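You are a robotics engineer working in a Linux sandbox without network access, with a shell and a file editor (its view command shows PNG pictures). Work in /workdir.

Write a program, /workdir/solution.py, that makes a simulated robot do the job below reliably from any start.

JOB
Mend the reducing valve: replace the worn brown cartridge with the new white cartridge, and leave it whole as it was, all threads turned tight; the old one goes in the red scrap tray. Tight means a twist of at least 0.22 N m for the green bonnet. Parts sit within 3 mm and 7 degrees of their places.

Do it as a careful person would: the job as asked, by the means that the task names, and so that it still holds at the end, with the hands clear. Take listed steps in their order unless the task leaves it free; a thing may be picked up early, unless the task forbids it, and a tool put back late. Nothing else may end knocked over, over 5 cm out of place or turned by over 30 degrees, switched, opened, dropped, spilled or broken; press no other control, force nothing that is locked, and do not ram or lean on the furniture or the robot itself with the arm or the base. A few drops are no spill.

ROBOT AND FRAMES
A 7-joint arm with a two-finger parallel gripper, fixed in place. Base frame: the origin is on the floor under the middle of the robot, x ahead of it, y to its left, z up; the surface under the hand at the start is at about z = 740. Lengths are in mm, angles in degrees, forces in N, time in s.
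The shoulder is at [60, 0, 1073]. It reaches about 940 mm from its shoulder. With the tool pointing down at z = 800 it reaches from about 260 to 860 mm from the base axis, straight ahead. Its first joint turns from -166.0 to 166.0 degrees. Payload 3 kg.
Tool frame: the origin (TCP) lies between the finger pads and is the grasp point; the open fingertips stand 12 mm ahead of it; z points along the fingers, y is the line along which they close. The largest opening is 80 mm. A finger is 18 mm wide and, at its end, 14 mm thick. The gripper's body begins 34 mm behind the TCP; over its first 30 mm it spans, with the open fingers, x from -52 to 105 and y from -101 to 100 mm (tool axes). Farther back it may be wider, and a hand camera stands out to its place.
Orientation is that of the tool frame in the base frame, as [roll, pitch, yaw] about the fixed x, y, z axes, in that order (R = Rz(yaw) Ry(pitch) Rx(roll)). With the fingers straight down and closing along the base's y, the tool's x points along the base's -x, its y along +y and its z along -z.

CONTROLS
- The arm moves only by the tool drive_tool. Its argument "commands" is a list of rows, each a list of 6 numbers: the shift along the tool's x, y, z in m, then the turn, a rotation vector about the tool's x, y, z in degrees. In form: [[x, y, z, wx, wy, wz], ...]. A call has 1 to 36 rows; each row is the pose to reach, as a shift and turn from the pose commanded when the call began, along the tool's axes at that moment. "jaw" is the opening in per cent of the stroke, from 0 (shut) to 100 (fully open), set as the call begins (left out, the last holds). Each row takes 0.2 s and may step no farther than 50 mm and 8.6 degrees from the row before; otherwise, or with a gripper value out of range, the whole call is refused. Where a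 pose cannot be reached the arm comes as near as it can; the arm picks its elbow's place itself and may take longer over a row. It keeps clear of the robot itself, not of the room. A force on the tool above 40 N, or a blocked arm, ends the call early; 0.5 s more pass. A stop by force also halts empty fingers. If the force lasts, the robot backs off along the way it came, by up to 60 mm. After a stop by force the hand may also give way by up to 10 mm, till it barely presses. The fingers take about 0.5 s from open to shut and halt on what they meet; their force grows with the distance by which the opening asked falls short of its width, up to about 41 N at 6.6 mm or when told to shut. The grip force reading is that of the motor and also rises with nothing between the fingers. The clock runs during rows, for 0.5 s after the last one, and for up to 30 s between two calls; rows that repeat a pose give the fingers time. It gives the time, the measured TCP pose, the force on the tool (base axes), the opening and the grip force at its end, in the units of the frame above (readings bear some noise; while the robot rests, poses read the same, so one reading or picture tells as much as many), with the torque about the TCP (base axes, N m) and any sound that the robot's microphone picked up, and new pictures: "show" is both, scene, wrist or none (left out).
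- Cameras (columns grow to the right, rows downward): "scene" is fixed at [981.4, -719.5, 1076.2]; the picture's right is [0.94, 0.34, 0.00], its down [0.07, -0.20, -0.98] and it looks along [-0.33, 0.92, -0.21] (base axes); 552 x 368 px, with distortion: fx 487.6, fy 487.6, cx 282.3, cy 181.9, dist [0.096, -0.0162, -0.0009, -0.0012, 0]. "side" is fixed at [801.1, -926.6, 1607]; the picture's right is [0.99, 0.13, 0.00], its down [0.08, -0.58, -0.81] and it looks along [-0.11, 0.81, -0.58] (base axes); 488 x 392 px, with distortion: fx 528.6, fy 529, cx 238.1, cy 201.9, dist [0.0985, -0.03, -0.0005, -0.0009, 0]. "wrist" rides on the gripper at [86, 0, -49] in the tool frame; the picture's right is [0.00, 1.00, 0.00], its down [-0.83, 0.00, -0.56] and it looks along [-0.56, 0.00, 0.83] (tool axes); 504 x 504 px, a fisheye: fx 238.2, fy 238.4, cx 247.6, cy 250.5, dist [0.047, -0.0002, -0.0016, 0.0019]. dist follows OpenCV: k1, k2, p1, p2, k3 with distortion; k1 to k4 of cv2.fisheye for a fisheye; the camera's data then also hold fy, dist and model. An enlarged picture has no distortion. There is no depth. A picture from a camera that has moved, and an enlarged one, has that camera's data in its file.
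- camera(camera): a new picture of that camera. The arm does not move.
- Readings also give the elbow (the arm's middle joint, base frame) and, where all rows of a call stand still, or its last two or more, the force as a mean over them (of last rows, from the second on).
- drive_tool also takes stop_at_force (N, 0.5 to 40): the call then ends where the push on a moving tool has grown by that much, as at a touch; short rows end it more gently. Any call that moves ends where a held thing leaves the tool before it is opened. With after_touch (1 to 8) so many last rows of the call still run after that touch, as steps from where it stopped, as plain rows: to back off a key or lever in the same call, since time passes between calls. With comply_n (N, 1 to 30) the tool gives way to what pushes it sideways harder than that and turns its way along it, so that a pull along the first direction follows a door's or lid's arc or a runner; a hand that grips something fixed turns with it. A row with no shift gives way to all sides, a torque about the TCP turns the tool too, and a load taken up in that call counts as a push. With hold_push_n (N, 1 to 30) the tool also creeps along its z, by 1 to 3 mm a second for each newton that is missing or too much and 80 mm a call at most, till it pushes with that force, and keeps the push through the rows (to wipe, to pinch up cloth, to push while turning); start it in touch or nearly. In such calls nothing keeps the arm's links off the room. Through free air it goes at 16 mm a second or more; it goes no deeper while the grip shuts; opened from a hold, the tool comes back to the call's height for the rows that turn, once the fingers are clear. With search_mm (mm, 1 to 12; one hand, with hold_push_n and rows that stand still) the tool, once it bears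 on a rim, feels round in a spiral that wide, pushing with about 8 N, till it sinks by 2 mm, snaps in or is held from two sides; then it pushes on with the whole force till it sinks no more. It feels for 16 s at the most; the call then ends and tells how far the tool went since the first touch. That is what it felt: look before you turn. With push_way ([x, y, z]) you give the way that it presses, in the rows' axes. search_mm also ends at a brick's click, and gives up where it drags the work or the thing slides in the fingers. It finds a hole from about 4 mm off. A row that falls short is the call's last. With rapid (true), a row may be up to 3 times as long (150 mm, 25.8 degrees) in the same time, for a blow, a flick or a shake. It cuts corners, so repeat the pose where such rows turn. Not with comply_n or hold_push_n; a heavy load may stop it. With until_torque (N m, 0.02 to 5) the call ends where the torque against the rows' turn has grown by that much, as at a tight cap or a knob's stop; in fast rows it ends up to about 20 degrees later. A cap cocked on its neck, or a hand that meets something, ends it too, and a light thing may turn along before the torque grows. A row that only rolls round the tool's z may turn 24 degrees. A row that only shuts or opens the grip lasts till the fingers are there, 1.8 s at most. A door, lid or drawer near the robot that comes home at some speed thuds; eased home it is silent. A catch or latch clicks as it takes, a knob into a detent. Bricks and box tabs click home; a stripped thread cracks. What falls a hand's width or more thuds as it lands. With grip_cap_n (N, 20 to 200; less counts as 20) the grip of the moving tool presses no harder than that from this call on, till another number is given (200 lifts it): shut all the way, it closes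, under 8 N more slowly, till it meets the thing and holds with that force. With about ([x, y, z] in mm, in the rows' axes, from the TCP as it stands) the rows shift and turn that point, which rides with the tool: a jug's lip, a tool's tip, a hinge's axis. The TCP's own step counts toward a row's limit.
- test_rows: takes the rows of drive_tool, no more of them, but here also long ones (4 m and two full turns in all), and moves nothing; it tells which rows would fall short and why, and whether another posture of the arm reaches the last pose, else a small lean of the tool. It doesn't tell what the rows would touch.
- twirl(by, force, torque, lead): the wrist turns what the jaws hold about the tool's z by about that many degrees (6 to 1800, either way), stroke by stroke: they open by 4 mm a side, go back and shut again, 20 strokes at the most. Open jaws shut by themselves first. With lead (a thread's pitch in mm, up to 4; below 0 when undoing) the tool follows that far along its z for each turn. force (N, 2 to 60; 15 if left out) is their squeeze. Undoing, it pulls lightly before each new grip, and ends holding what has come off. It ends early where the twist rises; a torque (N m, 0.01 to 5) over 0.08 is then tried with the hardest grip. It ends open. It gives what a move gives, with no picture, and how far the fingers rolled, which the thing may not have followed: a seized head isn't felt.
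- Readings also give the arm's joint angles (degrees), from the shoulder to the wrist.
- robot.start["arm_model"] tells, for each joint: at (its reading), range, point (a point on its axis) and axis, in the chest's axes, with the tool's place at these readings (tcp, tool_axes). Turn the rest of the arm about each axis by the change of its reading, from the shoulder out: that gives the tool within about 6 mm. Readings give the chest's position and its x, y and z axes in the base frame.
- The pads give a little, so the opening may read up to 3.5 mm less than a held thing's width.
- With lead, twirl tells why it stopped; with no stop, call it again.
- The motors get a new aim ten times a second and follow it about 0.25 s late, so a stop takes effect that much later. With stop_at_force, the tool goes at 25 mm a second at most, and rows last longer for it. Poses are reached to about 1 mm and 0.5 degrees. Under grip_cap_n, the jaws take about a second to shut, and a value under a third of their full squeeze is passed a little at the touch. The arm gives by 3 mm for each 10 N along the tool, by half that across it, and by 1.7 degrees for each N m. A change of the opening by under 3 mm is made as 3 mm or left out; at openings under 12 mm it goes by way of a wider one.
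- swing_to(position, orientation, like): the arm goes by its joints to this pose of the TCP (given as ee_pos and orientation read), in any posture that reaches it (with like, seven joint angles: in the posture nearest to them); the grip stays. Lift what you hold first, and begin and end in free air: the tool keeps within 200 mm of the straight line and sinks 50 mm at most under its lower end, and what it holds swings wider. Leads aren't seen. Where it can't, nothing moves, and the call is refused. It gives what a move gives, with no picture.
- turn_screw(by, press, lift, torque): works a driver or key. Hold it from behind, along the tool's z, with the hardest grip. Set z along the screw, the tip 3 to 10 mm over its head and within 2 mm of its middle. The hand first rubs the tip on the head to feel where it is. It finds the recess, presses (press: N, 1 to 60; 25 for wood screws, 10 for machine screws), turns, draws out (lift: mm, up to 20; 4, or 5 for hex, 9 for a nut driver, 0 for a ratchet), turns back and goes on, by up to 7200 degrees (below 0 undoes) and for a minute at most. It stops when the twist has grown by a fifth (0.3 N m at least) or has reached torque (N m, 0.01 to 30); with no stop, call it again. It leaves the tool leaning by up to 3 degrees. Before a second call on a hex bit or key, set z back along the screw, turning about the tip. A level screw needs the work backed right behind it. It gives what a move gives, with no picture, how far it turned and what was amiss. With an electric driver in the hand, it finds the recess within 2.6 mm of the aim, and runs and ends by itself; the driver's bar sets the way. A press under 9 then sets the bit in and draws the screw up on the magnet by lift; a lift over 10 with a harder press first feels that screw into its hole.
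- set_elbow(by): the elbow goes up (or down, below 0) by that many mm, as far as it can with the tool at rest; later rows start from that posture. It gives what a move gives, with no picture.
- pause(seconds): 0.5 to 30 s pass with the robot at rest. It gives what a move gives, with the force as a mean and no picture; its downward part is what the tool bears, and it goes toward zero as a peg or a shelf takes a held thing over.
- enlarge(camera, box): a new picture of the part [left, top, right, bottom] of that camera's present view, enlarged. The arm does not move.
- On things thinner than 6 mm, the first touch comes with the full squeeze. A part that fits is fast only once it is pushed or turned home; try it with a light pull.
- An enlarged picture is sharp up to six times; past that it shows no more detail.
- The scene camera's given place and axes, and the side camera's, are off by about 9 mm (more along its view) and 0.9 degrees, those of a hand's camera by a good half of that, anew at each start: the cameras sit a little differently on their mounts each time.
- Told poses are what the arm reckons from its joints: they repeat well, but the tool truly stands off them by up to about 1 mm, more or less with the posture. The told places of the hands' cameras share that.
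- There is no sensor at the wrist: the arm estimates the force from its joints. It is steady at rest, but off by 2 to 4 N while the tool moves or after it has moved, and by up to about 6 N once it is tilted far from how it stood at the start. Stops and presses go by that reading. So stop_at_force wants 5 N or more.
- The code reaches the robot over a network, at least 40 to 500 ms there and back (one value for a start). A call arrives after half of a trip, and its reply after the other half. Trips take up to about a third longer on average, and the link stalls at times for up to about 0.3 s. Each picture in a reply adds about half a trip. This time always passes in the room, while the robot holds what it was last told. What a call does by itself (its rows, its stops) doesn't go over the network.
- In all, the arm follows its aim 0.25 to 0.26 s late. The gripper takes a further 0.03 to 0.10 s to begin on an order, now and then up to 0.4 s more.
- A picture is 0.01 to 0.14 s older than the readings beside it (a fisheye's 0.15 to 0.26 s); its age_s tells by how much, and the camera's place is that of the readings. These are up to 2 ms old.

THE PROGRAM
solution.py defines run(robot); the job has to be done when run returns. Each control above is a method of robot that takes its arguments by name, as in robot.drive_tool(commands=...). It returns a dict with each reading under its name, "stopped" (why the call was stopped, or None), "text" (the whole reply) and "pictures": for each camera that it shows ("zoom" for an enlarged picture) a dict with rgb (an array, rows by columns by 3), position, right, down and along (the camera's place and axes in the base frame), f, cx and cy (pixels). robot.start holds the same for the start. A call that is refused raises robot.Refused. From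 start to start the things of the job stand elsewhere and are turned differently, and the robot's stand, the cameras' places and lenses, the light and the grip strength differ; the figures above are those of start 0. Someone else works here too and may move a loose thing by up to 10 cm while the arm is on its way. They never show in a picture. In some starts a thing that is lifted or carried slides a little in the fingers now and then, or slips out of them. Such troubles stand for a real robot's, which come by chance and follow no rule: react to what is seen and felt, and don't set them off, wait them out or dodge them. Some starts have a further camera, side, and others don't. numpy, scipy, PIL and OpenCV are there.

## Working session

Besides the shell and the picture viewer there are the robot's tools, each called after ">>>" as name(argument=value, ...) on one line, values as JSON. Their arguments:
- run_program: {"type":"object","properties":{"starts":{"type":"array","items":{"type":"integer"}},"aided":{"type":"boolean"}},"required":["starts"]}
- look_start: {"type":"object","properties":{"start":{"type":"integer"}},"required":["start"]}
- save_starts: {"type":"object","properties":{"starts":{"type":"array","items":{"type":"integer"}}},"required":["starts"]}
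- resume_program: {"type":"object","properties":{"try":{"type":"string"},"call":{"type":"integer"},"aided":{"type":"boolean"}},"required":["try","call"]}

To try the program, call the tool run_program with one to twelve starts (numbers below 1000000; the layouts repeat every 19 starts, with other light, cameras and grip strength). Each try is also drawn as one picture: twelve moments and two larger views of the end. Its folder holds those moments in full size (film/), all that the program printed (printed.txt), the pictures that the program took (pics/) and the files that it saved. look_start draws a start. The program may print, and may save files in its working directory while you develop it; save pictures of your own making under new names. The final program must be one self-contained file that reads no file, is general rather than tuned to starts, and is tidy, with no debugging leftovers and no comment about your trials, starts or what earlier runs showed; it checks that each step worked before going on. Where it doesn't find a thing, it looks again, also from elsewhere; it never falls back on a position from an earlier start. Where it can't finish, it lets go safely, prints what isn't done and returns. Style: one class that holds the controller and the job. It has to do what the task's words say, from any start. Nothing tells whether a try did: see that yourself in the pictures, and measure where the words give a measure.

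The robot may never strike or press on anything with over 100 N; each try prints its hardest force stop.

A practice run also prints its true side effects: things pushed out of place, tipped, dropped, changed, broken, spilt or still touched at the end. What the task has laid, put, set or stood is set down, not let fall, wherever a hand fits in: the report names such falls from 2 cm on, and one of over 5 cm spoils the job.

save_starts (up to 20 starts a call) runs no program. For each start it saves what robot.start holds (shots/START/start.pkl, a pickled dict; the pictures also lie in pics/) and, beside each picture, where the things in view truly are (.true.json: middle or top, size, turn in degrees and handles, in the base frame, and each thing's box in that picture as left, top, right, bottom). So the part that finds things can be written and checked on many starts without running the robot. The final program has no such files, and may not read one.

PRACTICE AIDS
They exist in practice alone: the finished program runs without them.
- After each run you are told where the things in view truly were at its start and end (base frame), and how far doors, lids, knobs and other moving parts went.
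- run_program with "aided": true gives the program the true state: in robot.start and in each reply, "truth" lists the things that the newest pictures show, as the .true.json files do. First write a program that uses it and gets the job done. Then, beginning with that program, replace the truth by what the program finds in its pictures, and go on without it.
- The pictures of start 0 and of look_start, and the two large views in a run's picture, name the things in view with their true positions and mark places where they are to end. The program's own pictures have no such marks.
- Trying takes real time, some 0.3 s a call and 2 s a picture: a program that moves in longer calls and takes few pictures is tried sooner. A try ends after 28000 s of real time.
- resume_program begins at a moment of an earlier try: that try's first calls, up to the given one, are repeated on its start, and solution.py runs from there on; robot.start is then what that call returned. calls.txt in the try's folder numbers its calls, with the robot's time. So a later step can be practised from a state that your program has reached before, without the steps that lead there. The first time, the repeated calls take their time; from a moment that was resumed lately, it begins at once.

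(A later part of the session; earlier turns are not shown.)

```bash
cd /workdir && wc -l src.py && cat src.py | sed -n 1,420p
```

```text
1190 src.py
"""Replace the cartridge of a reducing valve, guided by the hand camera and by touch.

Lengths are in mm and angles in degrees. All parts are round: a profile is the half section
of one, as (radius, height over its foot).
"""
from types import SimpleNamespace as Record

import cv2
import numpy as np
from scipy.spatial.transform import Rotation

BODY = [(0, 54), (15.4, 54), (15.4, 76.4), (17, 78), (22.4, 78), (24.1, 76.3), (24.1, 66), (27.8, 66),
        (27.8, 53), (0, 53)]
CARTRIDGE = [(0, 0), (13.5, 0), (15, 1.7), (15, 24), (22.5, 24), (22.5, 26.5), (14.5, 27), (14.5, 30.8),
             (13.3, 32), (7, 32), (7, 50.6), (5.5, 52), (0, 52)]
# seat: height of the foot over the board when fitted; entry: height over the seat from which it is
# guided; waist: height over its foot at which it is best gripped; fit: how it holds.
PARTS = {
    'worn': dict(label='worn cartridge', colour='brown', seat=54, entry=18, waist=48, fit='push',
                 profile=CARTRIDGE),
    'new': dict(label='new cartridge', colour='light', seat=54, entry=18, waist=48, fit='push',
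                profile=CARTRIDGE),
    'slip': dict(label='slip ring', colour='blue', seat=81, entry=7, waist=5, fit='loose',
                 profile=[(15, 1), (16, 0), (22.4, 0), (22.4, 10), (16, 10), (15, 9)]),
    'spring': dict(label='spring', colour='light', seat=86, entry=5, waist=29, fit='loose',
                   profile=[(8.5, 0), (12.2, 0), (12.2, 35.3), (8.5, 35.3)]),
    'cup': dict(label='spring cup', colour='brass', seat=116, entry=2.5, waist=5, fit='loose',
                profile=[(0, 6), (12.7, 6), (12.7, 0), (16.4, 0), (16.4, 9.6), (14.9, 11.2), (7, 11.2), (7, 19.2),
                         (6, 20.2), (0, 20.2)]),
    'bonnet': dict(label='bonnet', colour='green', seat=66, entry=19, waist=68, fit='thread',
                   profile=[(0, 26), (24.5, 26), (24.5, 0), (29.1, 0), (29.1, 26.5), (27, 28.4), (22, 28.4), (22, 77),
                            (21.3, 78), (12, 78), (12, 85.5), (10.4, 87), (6, 87), (6, 96.7), (4.7, 98), (0, 98)]),
    'scale': dict(label='scale ring', colour='yellow', seat=144, entry=11, waist=4, fit='loose',
                  profile=[(12.5, 1.1), (13.6, 0), (23.5, 0), (23.5, 9), (13.6, 9), (12.5, 7.9)]),
    'knob': dict(label='setting knob', colour='red', seat=154, entry=6, waist=12, fit='push',
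                 profile=[(0, 10), (6, 10), (6, 0), (17, 0), (17, 18), (15, 20), (0, 20)]),
}
ABOVE_CARTRIDGE = ['slip', 'spring', 'cup', 'bonnet', 'scale', 'knob']
EITHER_WAY_UP = ('slip', 'spring', 'scale')
WOBBLY = ('spring', 'cup')  # these have play on the valve
PITCH, THREAD = 2.0, 8.0    # the bonnet's thread: advance per turn, and length
TWIST = 0.36                # N m, safely over the 0.22 that counts as tight
# The valve's plate, pipes, clamps and gauge as posts (along, across, radius, top).
FITTINGS = ([(u, v, 14, 10) for u in range(-110, 111, 20) for v in range(-50, 51, 20)]
            + [(u, 0, 19, 60) for u in range(-60, 61, 15)] + [(u, 0, 11, 52) for u in (-112, -80, 80, 112)]
            + [(u, v, 12, 60) for u in (-95, 95) for v in (-14, 0, 14)] + [(u, -50, 13, 60) for u in (-9, 0, 9)])
# colour: (hue, hue tolerance, least saturation)
HUES = {'red': (2, 14, .55), 'brown': (20, 12, .3), 'brass': (38, 14, .45), 'yellow': (48, 14, .55),
        'green': (140, 22, .33), 'teal': (180, 18, .17), 'blue': (220, 18, .45)}
# Points on the hand's hull in tool axes: its body, the box on its back, the camera, and the wrist.
HAND = ([(x, y, z) for x, z in ((-22, -34), (0, -34), (22, -34), (-31, -62), (31, -62)) for y in range(-102, 103, 17)]
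        + [(-52, y, -58) for y in range(-60, 61, 20)]
        + [(x, y, z) for x, z in ((50, -62), (68, -46), (86, -34), (105, -52)) for y in (-14, 14)]
        + [(r * np.cos(a), r * np.sin(a), z) for r, z in ((95, -112), (80, -180), (80, -260))
           for a in np.radians(range(0, 360, 20))])
LOOKOUTS = ((530, (45, 20, -5)), (680, (0, 22, 44)), (450, (65, 35, 5, -25)))   # distance and azimuths
LEANS = (0, 15, -20, 28, -35, -50)
BOARD_TOP = 749.0           # nominal; corrected by touch
SHOULDER = np.array([60.0, 0.0, 1073.0])
REACH = 780.0               # from the shoulder's axis, with the fingers straight down
FINGERTIP = 12.0
PLAY = 18.0                 # by which the fingers open beyond a part
CELL = 2.5                  # of the maps of the board
UP = np.array([0.0, 0.0, 1.0])


class ValveRepair:
    """Controller and job. After a RuntimeError the next step starts from the state it left; a LookupError ends all."""

    def __init__(self, robot):
        self.robot = robot
        self.note(robot.start)
        self.pos, self.rot = self.tcp.copy(), self.tcp_rot.copy()
        self.yaw, self.lean = self.heading(-self.rot[:, 0]), 0.0
        self.opening = robot.start['finger_gap']
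        self.lens = robot.start['pictures']['wrist']
        self.eye = (self.lens['position'] - self.pos) @ self.rot
        self.sight = self.rot.T @ self.picture_axes(self.lens)
        self.mount = np.zeros(6)
        self.floor = BOARD_TOP
        self.parts = {name: self.new_part(name) for name in PARTS}
        self.stack = [self.parts[name] for name in ['worn'] + ABOVE_CARTRIDGE]
        self.held = self.hold = None
        self.shaken, self.spring_offset = False, np.zeros(2)
        self.valve = self.tray = self.grey = self.table = self.room = self.first_views = None
        self.fittings, self.leaflet = np.zeros((0, 4)), np.zeros((0, 4))
        self.grid = np.stack(np.meshgrid(np.arange(100, 1100, CELL), np.arange(-500, 900, CELL), indexing='ij'), -1)

    @staticmethod
    def new_part(name):
        """A part's data and state: its pose if known, else a hint of its place; the grasps that failed on it."""
        part = Record(name=name, **PARTS[name], foot=None, axis=UP, hint=None, missed=[])
        part.profile = np.array(part.profile, float)
        part.radius, part.height = part.profile.max(0)
        part.size = max(2 * part.radius, part.height)
        sides = list(zip(part.profile, np.roll(part.profile, -1, 0)))
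        radii = [max(radius for (radius, a), (_, b) in sides if min(a, b) <= height < max(a, b))
                 for height in range(int(part.height))]
        part.width = 2 * radii[part.waist] - 1
        part.skin = np.array([[(radius * np.cos(a), radius * np.sin(a), height + 0.5)
                               for a in np.radians(range(0, 360, 6))] for height, radius in enumerate(radii)])
        return part

    # ---- geometry

    @staticmethod
    def axes(heading, slope=0.0):
        return Rotation.from_euler('ZY', [heading, slope], degrees=True).as_matrix()

    @classmethod
    def tool_axes(cls, yaw, lean=0.0):
        """Fingers down, closing across the heading yaw, and leaning toward that heading."""
        return cls.axes(yaw, -lean) * [-1, 1, -1]

    @staticmethod
    def heading(vector):
        return float(np.degrees(np.arctan2(vector[1], vector[0])))

    @staticmethod
    def slope(axis):
        return float(np.degrees(np.arctan2(np.hypot(*axis[:2]), axis[2])))

    @staticmethod
    def nearest_turn(angle, reference):
        return reference + (angle - reference + 180) % 360 - 180

    @staticmethod
    def apart(place, other):
        return np.linalg.norm(place[..., :2] - other[..., :2], axis=-1)

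    def frame(self, axis):
        return self.axes(self.heading(axis), self.slope(axis))

    def azimuth(self, place):
        return self.heading(place[:2] - SHOULDER[:2])

    def point(self, place, height=0.0):
        return np.array([place[0], place[1], self.floor + height])

    @staticmethod
    def underside(part, axis):
        """Height of the part's lowest point over its foot."""
        return (part.profile @ [-np.hypot(*axis[:2]), axis[2]]).min()

    def stack_top(self):
        return max([BODY[3][1]] + [part.seat + part.height for part in self.stack])

    def skin(self, part, foot, axis, spacing=1):
        """Points on the outside of the part in that pose."""
        return foot + part.skin[::spacing, ::spacing].reshape(-1, 3) @ self.frame(axis).T

    def held_pose(self, pos, rot):
        """Foot and axis of the held part with the tool in that pose."""
        return pos + rot @ self.hold.foot, rot @ self.hold.axis

    def carry_pose(self, ground, yaw, lean=None):
        """Place of the TCP, yaw and lean at which the held part rests on that point; upright if no lean is given."""
        lean = self.hold.lean if lean is None else lean
        foot, axis = self.held_pose(np.zeros(3), self.tool_axes(yaw, lean))
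        middle = foot + axis * self.held.height / 2
        return ground - [*middle[:2], foot[2] + self.underside(self.held, axis)], yaw, lean

    # ---- room for the hand

    def obstacles(self, skip=None):
        """All known things as upright posts (x, y, radius, top)."""
        posts = [self.leaflet]
        if self.valve is not None:
            rings = np.vstack([BODY] + [part.profile + [0, part.seat] for part in self.stack])
            posts += [np.c_[np.tile(self.valve, (len(rings), 1)), rings], self.fittings + [*self.valve, 0, 0]]
        if self.tray is not None and (skip is None or self.apart(skip.foot, self.tray) > 65):
            posts.append([[*self.tray, 85, 30]])
        for part in self.parts.values():
            if part.foot is not None and part is not skip:
                for radius, height in part.profile[part.profile[:, 0] > 0]:
                    x, y, z = part.foot + height * part.axis
                    posts.append([[x, y, radius, z - self.floor + radius * np.hypot(*part.axis[:2])]])
            elif part.hint is not None and part is not skip:
                posts.append([[*part.hint[:2], part.size / 2, part.hint[2] - self.floor + part.size / 2]])
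        return np.vstack(posts) + [0, 0, 0, self.floor]

    def clearance(self, pos, yaw, lean, opening, posts, loaded=False):
        """Least gap between the posts and the hand, with its load, in that pose or above it."""
        fingers = [(x, side * (opening / 2 + out), z) for x in (-9, 9) for side in (-1, 1)
                   for out, z in ((0, 12), (14, 12), (24, -12))]
        rot = self.tool_axes(yaw, lean)
        points = pos + np.array(HAND + fingers) @ rot.T
        over_board = 4 * (points[:len(HAND), 2].min() - self.floor)
        if loaded:
            points = np.vstack([points, self.skin(self.held, *self.held_pose(pos, rot), 5)])
        posts = posts[self.apart(posts, pos) < posts[:, 2] + 150 + 4 * abs(lean)]
        beside = self.apart(points[:, None], posts) - posts[:, 2]
        return np.maximum(beside, points[:, 2:] - posts[:, 3]).min(initial=over_board)

    def reachable(self, pos, yaw, lean):
        """Whether the wrist stays within the arm's length, there and a little above, and off its joints' ends."""
        way, turn = self.tool_axes(yaw, lean)[:, 2], yaw - self.azimuth(pos)
        wrists = pos - 210 * way - SHOULDER + [[0, 0, 0], [0, 0, 70]]
        length = np.hypot(np.linalg.norm(np.cross(wrists, way), axis=1) - 88, wrists @ way).max()
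        return length < 700 and -95 <= turn <= (185 if lean > -40 else 160)

    def approaches(self, part):
        """(cost, waist, yaw, lean) of the ways to come at a part; cheap ones leave it easy to stand up."""
        azimuth, slope = self.azimuth(part.foot), self.slope(part.axis)
        in_line = self.heading(part.axis) + np.arange(-360, 271, 90) if slope > 2 else []
        waists = {part.waist, *range(5, int(part.height), 7 if slope > 30 else 100)}
        for yaw in [*(azimuth + np.arange(-90, 181, 15)), *in_line]:
            along, across, up = part.axis @ self.axes(yaw)
            forward = self.heading([up, along])
            for lean in {*LEANS, round(np.clip(-forward, min(LEANS), max(LEANS)))}:
                tilt = self.nearest_turn(lean + forward, 0)
                cost = (10 * abs(across) + 3 * (abs(tilt) > 4) + max(0, -50 - tilt, tilt - 28) / 10
                        if abs(across) < 0.1 else 20 + 20 * abs(across) * np.hypot(along, up))
                cost += abs(lean) / 60 + abs(yaw - azimuth - 45) / 100
                cost += sum(6 for missed in part.missed if np.hypot(*(missed - [yaw, lean])) < 25)
                yield from ((cost + min(4, abs(waist - part.waist) / 3), waist, yaw, lean) for waist in waists)

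    def pinch(self, skin, pos, yaw, lean):
        """How fingers that come down to that pose meet the skin: (TCP centred on it, width, least opening, depth)."""
        rot = self.tool_axes(yaw, lean)
        x, y, z = ((skin - pos) @ rot).T
        met = (np.abs(x) < 9.5) & (z < FINGERTIP + 0.5)
        if not met.any() or z[met].min() > FINGERTIP - 4.5 or z[np.abs(x) < 24].min() < -32:
            return None
        low, high = y[met].min(), y[met].max()
        passed = np.any([(np.abs(x - way[0]) < 10.5) & (z - way[2] < FINGERTIP + 1.5)
                         for way in np.outer(np.arange(0, 60, 10), rot[2])], axis=0)
        depths = [FINGERTIP - z[met & (np.abs(x) < 7) & (np.abs(y - side) < 0.5)].min(initial=FINGERTIP)
                  for side in (low, high)]
        middle = (low + high) / 2
        return pos + middle * rot[:, 1], high - low - 1, 2 * np.abs(y[passed] - middle).max() + 7, np.mean(depths)

    def best_grasp(self, part, posts):
        """The grasp with the most room and the best hold; its offset is that of the TCP from the part's foot."""
        skin, best = self.skin(part, part.foot, part.axis), Record(rating=-np.inf)
        rest = part.foot[2] + self.underside(part, part.axis)
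        posts = posts[posts[:, 3] > rest + 3]
        for cost, waist, yaw, lean in sorted(self.approaches(part)):
            pos, rot = part.foot + waist * part.axis, self.tool_axes(yaw, lean)
            pos[2] = max(pos[2], rest + 1.5 - FINGERTIP * rot[2, 2] + 9 * abs(rot[2, 0]))
            for lift in range(0, 40, 3) if 12 - cost > best.rating and self.reachable(pos, yaw, lean) else ():
                pinch = self.pinch(skin, pos + lift * UP, yaw, lean)
                if pinch and pinch[2] < 80 and 12 - cost - lift / 3 > best.rating:
                    place, width, opening, depth = pinch
                    room = min(self.clearance(place, yaw, lean, opening, posts), 12)
                    square = abs(part.axis @ rot[:, 1]) < 0.1
                    proper = square and abs(width - part.width) < 2.5
                    rating = room - cost - lift / 3 - 3 * max(0, 7 - depth) - 2 * (not proper) - (room < 2) * 30
                    if rating > best.rating:
                        best = Record(rating=rating, room=room, offset=place - part.foot, yaw=yaw, lean=lean,
                                      width=width, square=square, proper=proper and waist == part.waist and lift < 4,
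                                      opening=min(80, opening + 2 * np.clip(room - 5, 0, 6)))
        return best

    # ---- motion

    def note(self, reply):
        self.reading = reply
        self.tcp = np.array(reply['ee_pos'], float)
        self.tcp_rot = Rotation.from_euler('xyz', reply['orientation'], degrees=True).as_matrix()

    def adopt(self, share):
        """Take that share of the measured pose for the commanded one, so that later rows make up for the error."""
        self.pos = self.pos + share * (self.tcp - self.pos)
        error = Rotation.from_matrix(self.rot.T @ self.tcp_rot).as_rotvec()
        self.rot = self.rot @ Rotation.from_rotvec(share * error).as_matrix()

    def drive(self, poses, **options):
        """Run through poses (place, yaw, lean); tell whether the last one was reached without a stop."""
        for first in range(0, len(poses), 36):
            chunk = poses[first:first + 36]
            rows = [[*((pos - self.pos) @ self.rot / 1000),
                     *Rotation.from_matrix(self.rot.T @ self.tool_axes(yaw, lean)).as_rotvec(degrees=True)]
                    for pos, yaw, lean in chunk]
            self.note(self.robot.drive_tool(commands=[[float(x) for x in row] for row in rows], **options))
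            stop = self.reading['stopped'] or ('out of reach' if 'out of reach' in self.reading['text'] else '')
            along = [np.linalg.norm(pos - self.tcp) + 50 * np.linalg.norm(self.tool_axes(yaw, lean) - self.tcp_rot)
                     for pos, yaw, lean in chunk]
            pos, self.yaw, self.lean = chunk[int(np.argmin(along)) if stop else -1]
            self.pos, self.rot = np.array(pos, float), self.tool_axes(self.yaw, self.lean)
            if stop and ("row's line" not in stop or 'until_torque' in options):
                self.yaw = self.nearest_turn(self.heading(self.tcp_rot[:, 1]) - 90, self.yaw)
                self.lean = self.heading((self.tcp_rot[:, 2] @ self.axes(self.yaw))[::-2] * [-1, 1])
                self.rot = self.tool_axes(self.yaw, self.lean)
            if "row's line" in stop:
                self.pos[2] = self.tcp[2]
            elif stop:
                self.adopt(1)
            if self.held and not max(1, self.opening - 4.5) < self.reading['finger_gap'] < self.opening + 4.5:
                label = self.held.label
                self.let_go()
                raise RuntimeError(f'the {label} slipped')
            if stop:
                return False
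        return True

    @staticmethod
    def leg(start, end, step):
        """Poses (x, y, z, yaw, lean) along a straight line, starting and ending gently."""
        way = end - start
        length, turn = np.linalg.norm(way[:3]), np.hypot(*way[3:])
        rolling = length < 1e-6 and start[4] == end[4] == 0
        count = int(np.ceil(max(length / step, turn / (21 if rolling else 7.5))))
        speeds = np.r_[0.35, 0.7, np.ones(count - 2), 0.7, 0.35] if count > 2 else np.ones(count)
        return list(start + np.outer(np.cumsum(speeds) / max(speeds.sum(), 1), way))

    def follow(self, corners, step=36.0, **options):
        """Go through poses (x, y, z, yaw, lean) in free air and come to rest."""
        poses = [np.array([*self.pos, self.yaw, self.lean])]
        for corner in corners:
            poses += self.leg(poses[-1], np.array(corner, float), step)
        if not self.drive([(p[:3], p[3], p[4]) for p in poses + poses[-1:]], **options):
            raise RuntimeError('the arm was stopped on its way')

    def go(self, pos, yaw=None, lean=None, **options):
        self.follow([[*pos, self.yaw if yaw is None else yaw, self.lean if lean is None else lean]], **options)

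    def free_height(self, poses, height):
        """The least height, from that one up, at which the hand is well clear in these poses (x, y, yaw, lean)."""
        posts = self.obstacles()
        for x, y, *turn in poses:
            while self.clearance(np.array([x, y, height]), *turn, self.opening, posts, self.held is not None) < 15:
                height += 5
        return height

    def within_reach(self, place):
        return place - self.axes(self.azimuth(place))[:, 0] * max(0, self.apart(place, SHOULDER) - REACH + 20)

    def travel(self, pos, yaw, lean=0.0, opening=None):
        """Go up, across at a height that clears everything, and down; empty jaws may change on the way."""
        self.opening = self.opening if opening is None or self.held else opening
        corners = np.array([[*self.pos[:2], self.yaw, self.lean]] + 3 * [[*pos[:2], yaw, lean]])
        slow_turn = 8 + self.apart(pos, self.pos) / 4
        if abs(yaw - self.yaw) > (8 if lean or self.lean else slow_turn):  # the rest of it is a quick, upright roll
            corners[1:3, :2], corners[1:3, 3] = self.within_reach(pos)[:2], 0
            corners[1, 2] = np.clip(yaw, self.yaw - slow_turn, self.yaw + slow_turn)
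        way = [pose for start, end in zip(corners, corners[1:])
               for pose in np.linspace(start, end, int(np.abs(end - start).max() / 12) + 2)]
        height = self.free_height(way, max(min(self.pos[2], self.floor + 250), min(self.pos[2], pos[2])))
        corners = np.insert(corners, 2, [max(height, self.pos[2])] + 3 * [height], axis=1)
        self.follow([*corners, [*pos, yaw, lean]], **({} if self.held else {'jaw': self.opening / 0.8}))

    def hover(self, pos, yaw, lean=0.0, opening=None):
        """Travel to a point, or as near over it as there is room."""
        self.opening = self.opening if opening is None or self.held else opening
        self.travel(np.array([*pos[:2], self.free_height([(*pos[:2], yaw, lean)], pos[2])]), yaw, lean)

    def lower(self, height, force=7.0, slow=12.0, step=1.5):
        """Go straight to that height, slowly over the last stretch; tell whether something stopped the hand."""
        near = min(self.pos[2], height + slow)
        heights = [*np.linspace(self.pos[2], near, int(np.ceil((self.pos[2] - near) / 20)) + 1)[1:],
                   *np.linspace(near, height, int(np.ceil(abs(near - height) / step)) + 1)[1:], height]
        return not self.drive([(np.array([*self.pos[:2], z]), self.yaw, self.lean) for z in heights],
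                              stop_at_force=force)

    def rise(self, by, step=20.0):
        self.go(self.pos + max(by, 0) * UP, step=step)

    def line_up(self, pos, yaw, lean):
        """Go to a pose nearby and take out the arm's own error."""
        self.go(pos, yaw, lean, step=12)
        if np.linalg.norm(pos - self.tcp) + 40 * np.linalg.norm(self.rot - self.tcp_rot) > 0.8:
            self.adopt(0.7)
            self.go(pos, yaw, lean)

    def jaws(self, opening):
        self.held, self.opening = None, opening
        self.drive([(self.pos, self.yaw, self.lean)], jaw=opening / 0.8)

    def grip(self, part, width):
        """Shut the fingers; tell whether they hold a thing of that width, or anything if it is not known."""
        self.jaws(0)
        self.opening = self.reading['finger_gap']
        self.held = part if (abs(self.opening - width) < 3 if width else self.opening > 1.3) else None
        return self.held is not None

    def release(self):
        self.jaws(min(self.opening + PLAY, 80))

    def let_go(self):
        """Set down right here whatever is still in the fingers, and count the part as lost."""
        part, self.held = self.held, None
        part.foot, part.hint = None, self.point(self.pos, part.height / 2)
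        if self.apart(self.pos, self.valve) < 30:
            part.hint = self.point(self.valve, part.seat + part.height / 2)
        if self.reading['finger_gap'] > 3:
            self.lower(self.floor + FINGERTIP, slow=400, step=2.5)
        self.release()
        self.rise(part.hint[2] + part.size / 2 + 30 - self.pos[2], step=8)

    # ---- pictures

    @staticmethod
    def picture_axes(picture):
        return Rotation.from_matrix(np.array([picture['right'], picture['down'], picture['along']]).T).as_matrix()

    def view(self, picture, scale=0.63):
        """A picture with its camera's data; scale is the pixels per mm on what it looks at."""
        axes = self.picture_axes(picture)
        eye, rot = np.array(picture['position'], float), axes @ self.sight.T
        return Record(rgb=np.ascontiguousarray(picture['rgb']), eye=eye, axes=axes, pos=eye - rot @ self.eye,
                      rot=rot, gap=self.reading['finger_gap'], centre=np.array([picture['cx'], picture['cy']]),
                      focal=np.array([picture['f'], picture.get('fy', picture['f'])]), dist=picture.get('dist'),
                      scale=scale)

    def camera(self, view, mount=None):
        """The camera's true place and axes, given the error of its mount."""
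        mount = self.mount if mount is None else mount
        return view.eye + view.axes @ mount[:3], view.axes @ Rotation.from_rotvec(mount[3:], degrees=True).as_matrix()

    def project(self, view, points, mount=None):
        eye, axes = self.camera(view, mount)
        rays = (points - eye) @ axes
        if view.dist is None:
            return view.centre + view.focal * rays[..., :2] / rays[..., 2:]
        off_axis = np.linalg.norm(rays[..., :2], axis=-1, keepdims=True) + 1e-9
        angle = np.arctan2(off_axis, rays[..., 2:])
        angle = angle * np.polyval([*view.dist[::-1], 1], angle ** 2)
        return view.centre + view.focal * rays[..., :2] * angle / off_axis
```

```bash
cd /workdir && cat dev/debug.py && cat dev/build.sh
```

```text
import time as _t, traceback as _tb, pickle as _pk
np.set_printoptions(precision=1,suppress=True,linewidth=200)
TN=dict(worn='worn brown cartridge',new='white cartridge',slip='blue slip ring',spring='steel spring',cup='brass spring cup',bonnet='green bonnet',scale='yellow scale ring',knob='red setting knob',body='reducing valve body',tray='red scrap tray',leaflet='leaflet')
class Spy:
    def __init__(s,r,log):
        s.r=r; s.start=r.start; s.Refused=r.Refused; s.T={}; s.n=0; s.log=log; s.t=0; s.fresh=set(); s.last=None
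    def __getattr__(s,name):
        f=getattr(s.r,name)
        def g(**kw):
            o=f(**kw); s.n+=1; s.t=o.get('time',s.t)
            if o.get('truth'): s.fresh=set()
            for t in o.get('truth') or []:
                if 'centre' not in t: continue
                old=s.T.get(t['name']); s.T[t['name']]=t; s.fresh.add(t['name'])
                if old and t['name'] in (TN['body'],TN['tray'],TN['leaflet']) and (np.abs(np.subtract(old['centre'],t['centre'])).max()>1 or abs(old['yaw']-t['yaw'])>1): s.log('!! MOVED',t['name'],old['centre'],old['yaw'],t['centre'],t['yaw'])
            heard=[l for l in o['text'].split('\n') if 'heard' in l or 'out of reach' in l]
            if name=='drive_tool' and (o['stopped'] or heard or 'until_torque' in kw):
                s.log('   drive',{k:v for k,v in kw.items() if k!='commands'},len(kw['commands']),o['ee_pos'],o['orientation'],'F',o['force'],'M',o['moment'],'gap',o['finger_gap'],o['finger_force'],(o['stopped'] or '')[8:75],heard)
            return o
        return g
def _slim(v): return Record(**{k:x for k,x in vars(v).items() if k not in('lab','grain')})
class Debug(ValveRepair):
    def __init__(s,robot):
        s.f=open('log.txt','w'); s.k=0
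        super().__init__(Spy(robot,s.log))
    def log(s,*a): print('%3d %4.0f'%(s.robot.n,s.robot.t),*a,file=s.f,flush=True)
    def tr(s,name):
        t=s.robot.T.get(TN[name])
        if not t: return None
        return np.array([*t['centre'][:2],t['foot_top_z'][0]]),t['tilt'],TN[name] in s.robot.fresh
    def trs(s,name,est=None):
        t=s.tr(name)
        if t is None: return ''
        return 'true %s tilt %s%s'%(t[0],t[1],'' if t[2] else ' (old)')+('' if est is None else ' ERR %s'%(est-t[0]))
    def est(s,part,foot,axis):
        return np.array([*(foot+axis*part.height/2)[:2],foot[2]+s.underside(part,axis)])
    def fit(s,views,profiles,pose,*a,**k):
        v,sc=super().fit(views,profiles,pose,*a,**k)
        s.lastfit=(views,profiles,pose(v),sc); return v,sc
    def keep(s,tag):
        views,profiles,(foot,axes,mount),sc=s.lastfit
        ims=[]
        for i,view in enumerate(views):
            im=view.rgb.copy(); P,_=s.outline(view,profiles,foot,axes)
            if len(P):
                for u in s.project(view,foot+P@axes.T,mount)[::2]: cv2.circle(im,(int(u[0]*16),int(u[1]*16)),12,(0,255,255),-1,cv2.LINE_AA,4)
            ims.append(cv2.resize(im,(500,500)))
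        cv2.imwrite('f%03d_%s.jpg'%(s.robot.n,tag),np.hstack(ims)[...,::-1])
    def solve_mount(s,views):
        ok=super().solve_mount(views); s.log('mount',s.mount,ok,'score %.2f'%s.lastfit[3],s.trs('body',s.point(s.valve))); return ok
    def calibrate(s):
        r=super().calibrate(); s.log('calibrated',r,'floor %.1f'%s.floor); return r
    def locate(s,views,profiles,foot,axis=UP,*a,**k):
        r=super().locate(views,profiles,foot,axis,*a,**k)
        names=[n for n,p in s.parts.items() if p.profile is profiles[0]] or ['body']
        e=r[0] if names[0]=='body' else s.est(s.parts[names[0]],r[0],axis)
        s.log(' locate',names[0],len(views),r[0],'shift',r[0]-foot,'score %.2f'%r[1],s.trs(names[0],e)); s.keep(names[0]); return r
    def any_pose(s,views,part,middle):
        t0=_t.process_time(); sc,foot,axis=r=super().any_pose(views,part,middle)
        s.log(' pose',part.name,'at',middle,'->',foot,'slope %.0f head %.0f score %.2f'%(s.slope(axis),s.heading(axis),sc),s.trs(part.name,s.est(part,foot,axis)),'cpu %.1f'%(_t.process_time()-t0))
        s.lastfit=(views,[part.profile],(foot,s.frame(axis),None),sc); s.keep('pose_'+part.name)
        _pk.dump(dict(views=[_slim(v) for v in views],part=part.name,middle=middle,mount=s.mount,grey=s.grey,floor=s.floor,eye=s.eye,sight=s.sight,truth=s.robot.T.get(TN[part.name]),fresh=TN[part.name] in s.robot.fresh,result=r,T=dict(s.robot.T),valve=s.valve,stack=[p.name for p in s.stack]),open('e%03d_%s.pkl'%(s.robot.n,part.name),'wb'))
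        return r
    def sightings(s,views,part):
        r=super().sightings(views,part); s.log(' sightings',part.name,*r,s.trs(part.name))
        if s.first_views is not None: _pk.dump(dict(views=views,first=s.first_views,part=part.name,mount=s.mount,grey=s.grey,floor=s.floor,eye=s.eye,sight=s.sight,T=dict(s.robot.T),valve=s.valve,table=s.table,feet={n:p.foot for n,p in s.parts.items()}),open('s%03d_%s.pkl'%(s.robot.n,part.name),'wb'))
        return r
    def look_at_hold(s,*a,**k):
        h=s.hold; part=s.held
        try: r=super().look_at_hold(*a,**k)
        finally:
            v=s.lastfit[0][0]; s.keep('hold_'+part.name); f,ax=s.held_pose(v.pos,v.rot,s.hold)
            s.log(' hold',part.name,h,'->',s.hold,'score %.2f'%s.lastfit[3],'gap',s.reading['finger_gap'],s.trs(part.name,s.est(part,f,ax[:,2])))
        return r
    def grip(s,part):
        r=super().grip(part); s.log(' grip',part.name,r,s.reading['finger_gap'],s.reading['finger_force'],'F',s.reading['force'],'off',s.tcp-s.pos,'q',s.reading['joint angles']); return r
    def stroke(s,turn,*a,**k):
        r=super().stroke(turn,*a,**k); s.log('  stroke',round(turn),r,'F',s.reading['force'],'M',s.reading['moment'],'off',s.tcp-s.pos); return r
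    def take(s,part,pos,yaw,lean):
        s.log(' take',part.name,pos,'yaw %.0f lean %.0f'%(yaw,lean)); super().take(part,pos,yaw,lean); s.log('  holds',s.hold)
def _wrap(name):
    def w(s,*a,**k):
        s.log(name.upper(),*[x.name if isinstance(x,Record) and hasattr(x,'name') else np.round(x,1) for x in a if not isinstance(x,(list,tuple))])
        try: return getattr(ValveRepair,name)(s,*a,**k)
        except Exception as e:
            s.log('!! in',name,type(e).__name__,e); raise
    setattr(Debug,name,w)
for _n in ('pull_off','find','examine','pick','set_down','seat','secure','park','scrap','survey','measure_valve','let_go','press'):
    if hasattr(ValveRepair,_n): _wrap(_n)
JOB=Debug
def run(robot):
    t0=_t.time(); j=JOB(robot)
    try: j.run()
    except Exception: j.log(_tb.format_exc()); print('EXC',_tb.format_exc()[-120:]); j.robot.pause(seconds=2); j.robot.camera(camera='wrist'); j.robot.camera(camera='scene'); [j.log(n,j.trs(n)) for n in TN]
    j.log('END real %.0f cpu %.0f'%(_t.time()-t0,_t.process_time()))
#!/bin/bash
cd /workdir; if [ "$1" = final ]; then cp src.py solution.py; else cat src.py dev/debug.py $1 > solution.py; fi; python3 -m py_compile solution.py && echo built
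```

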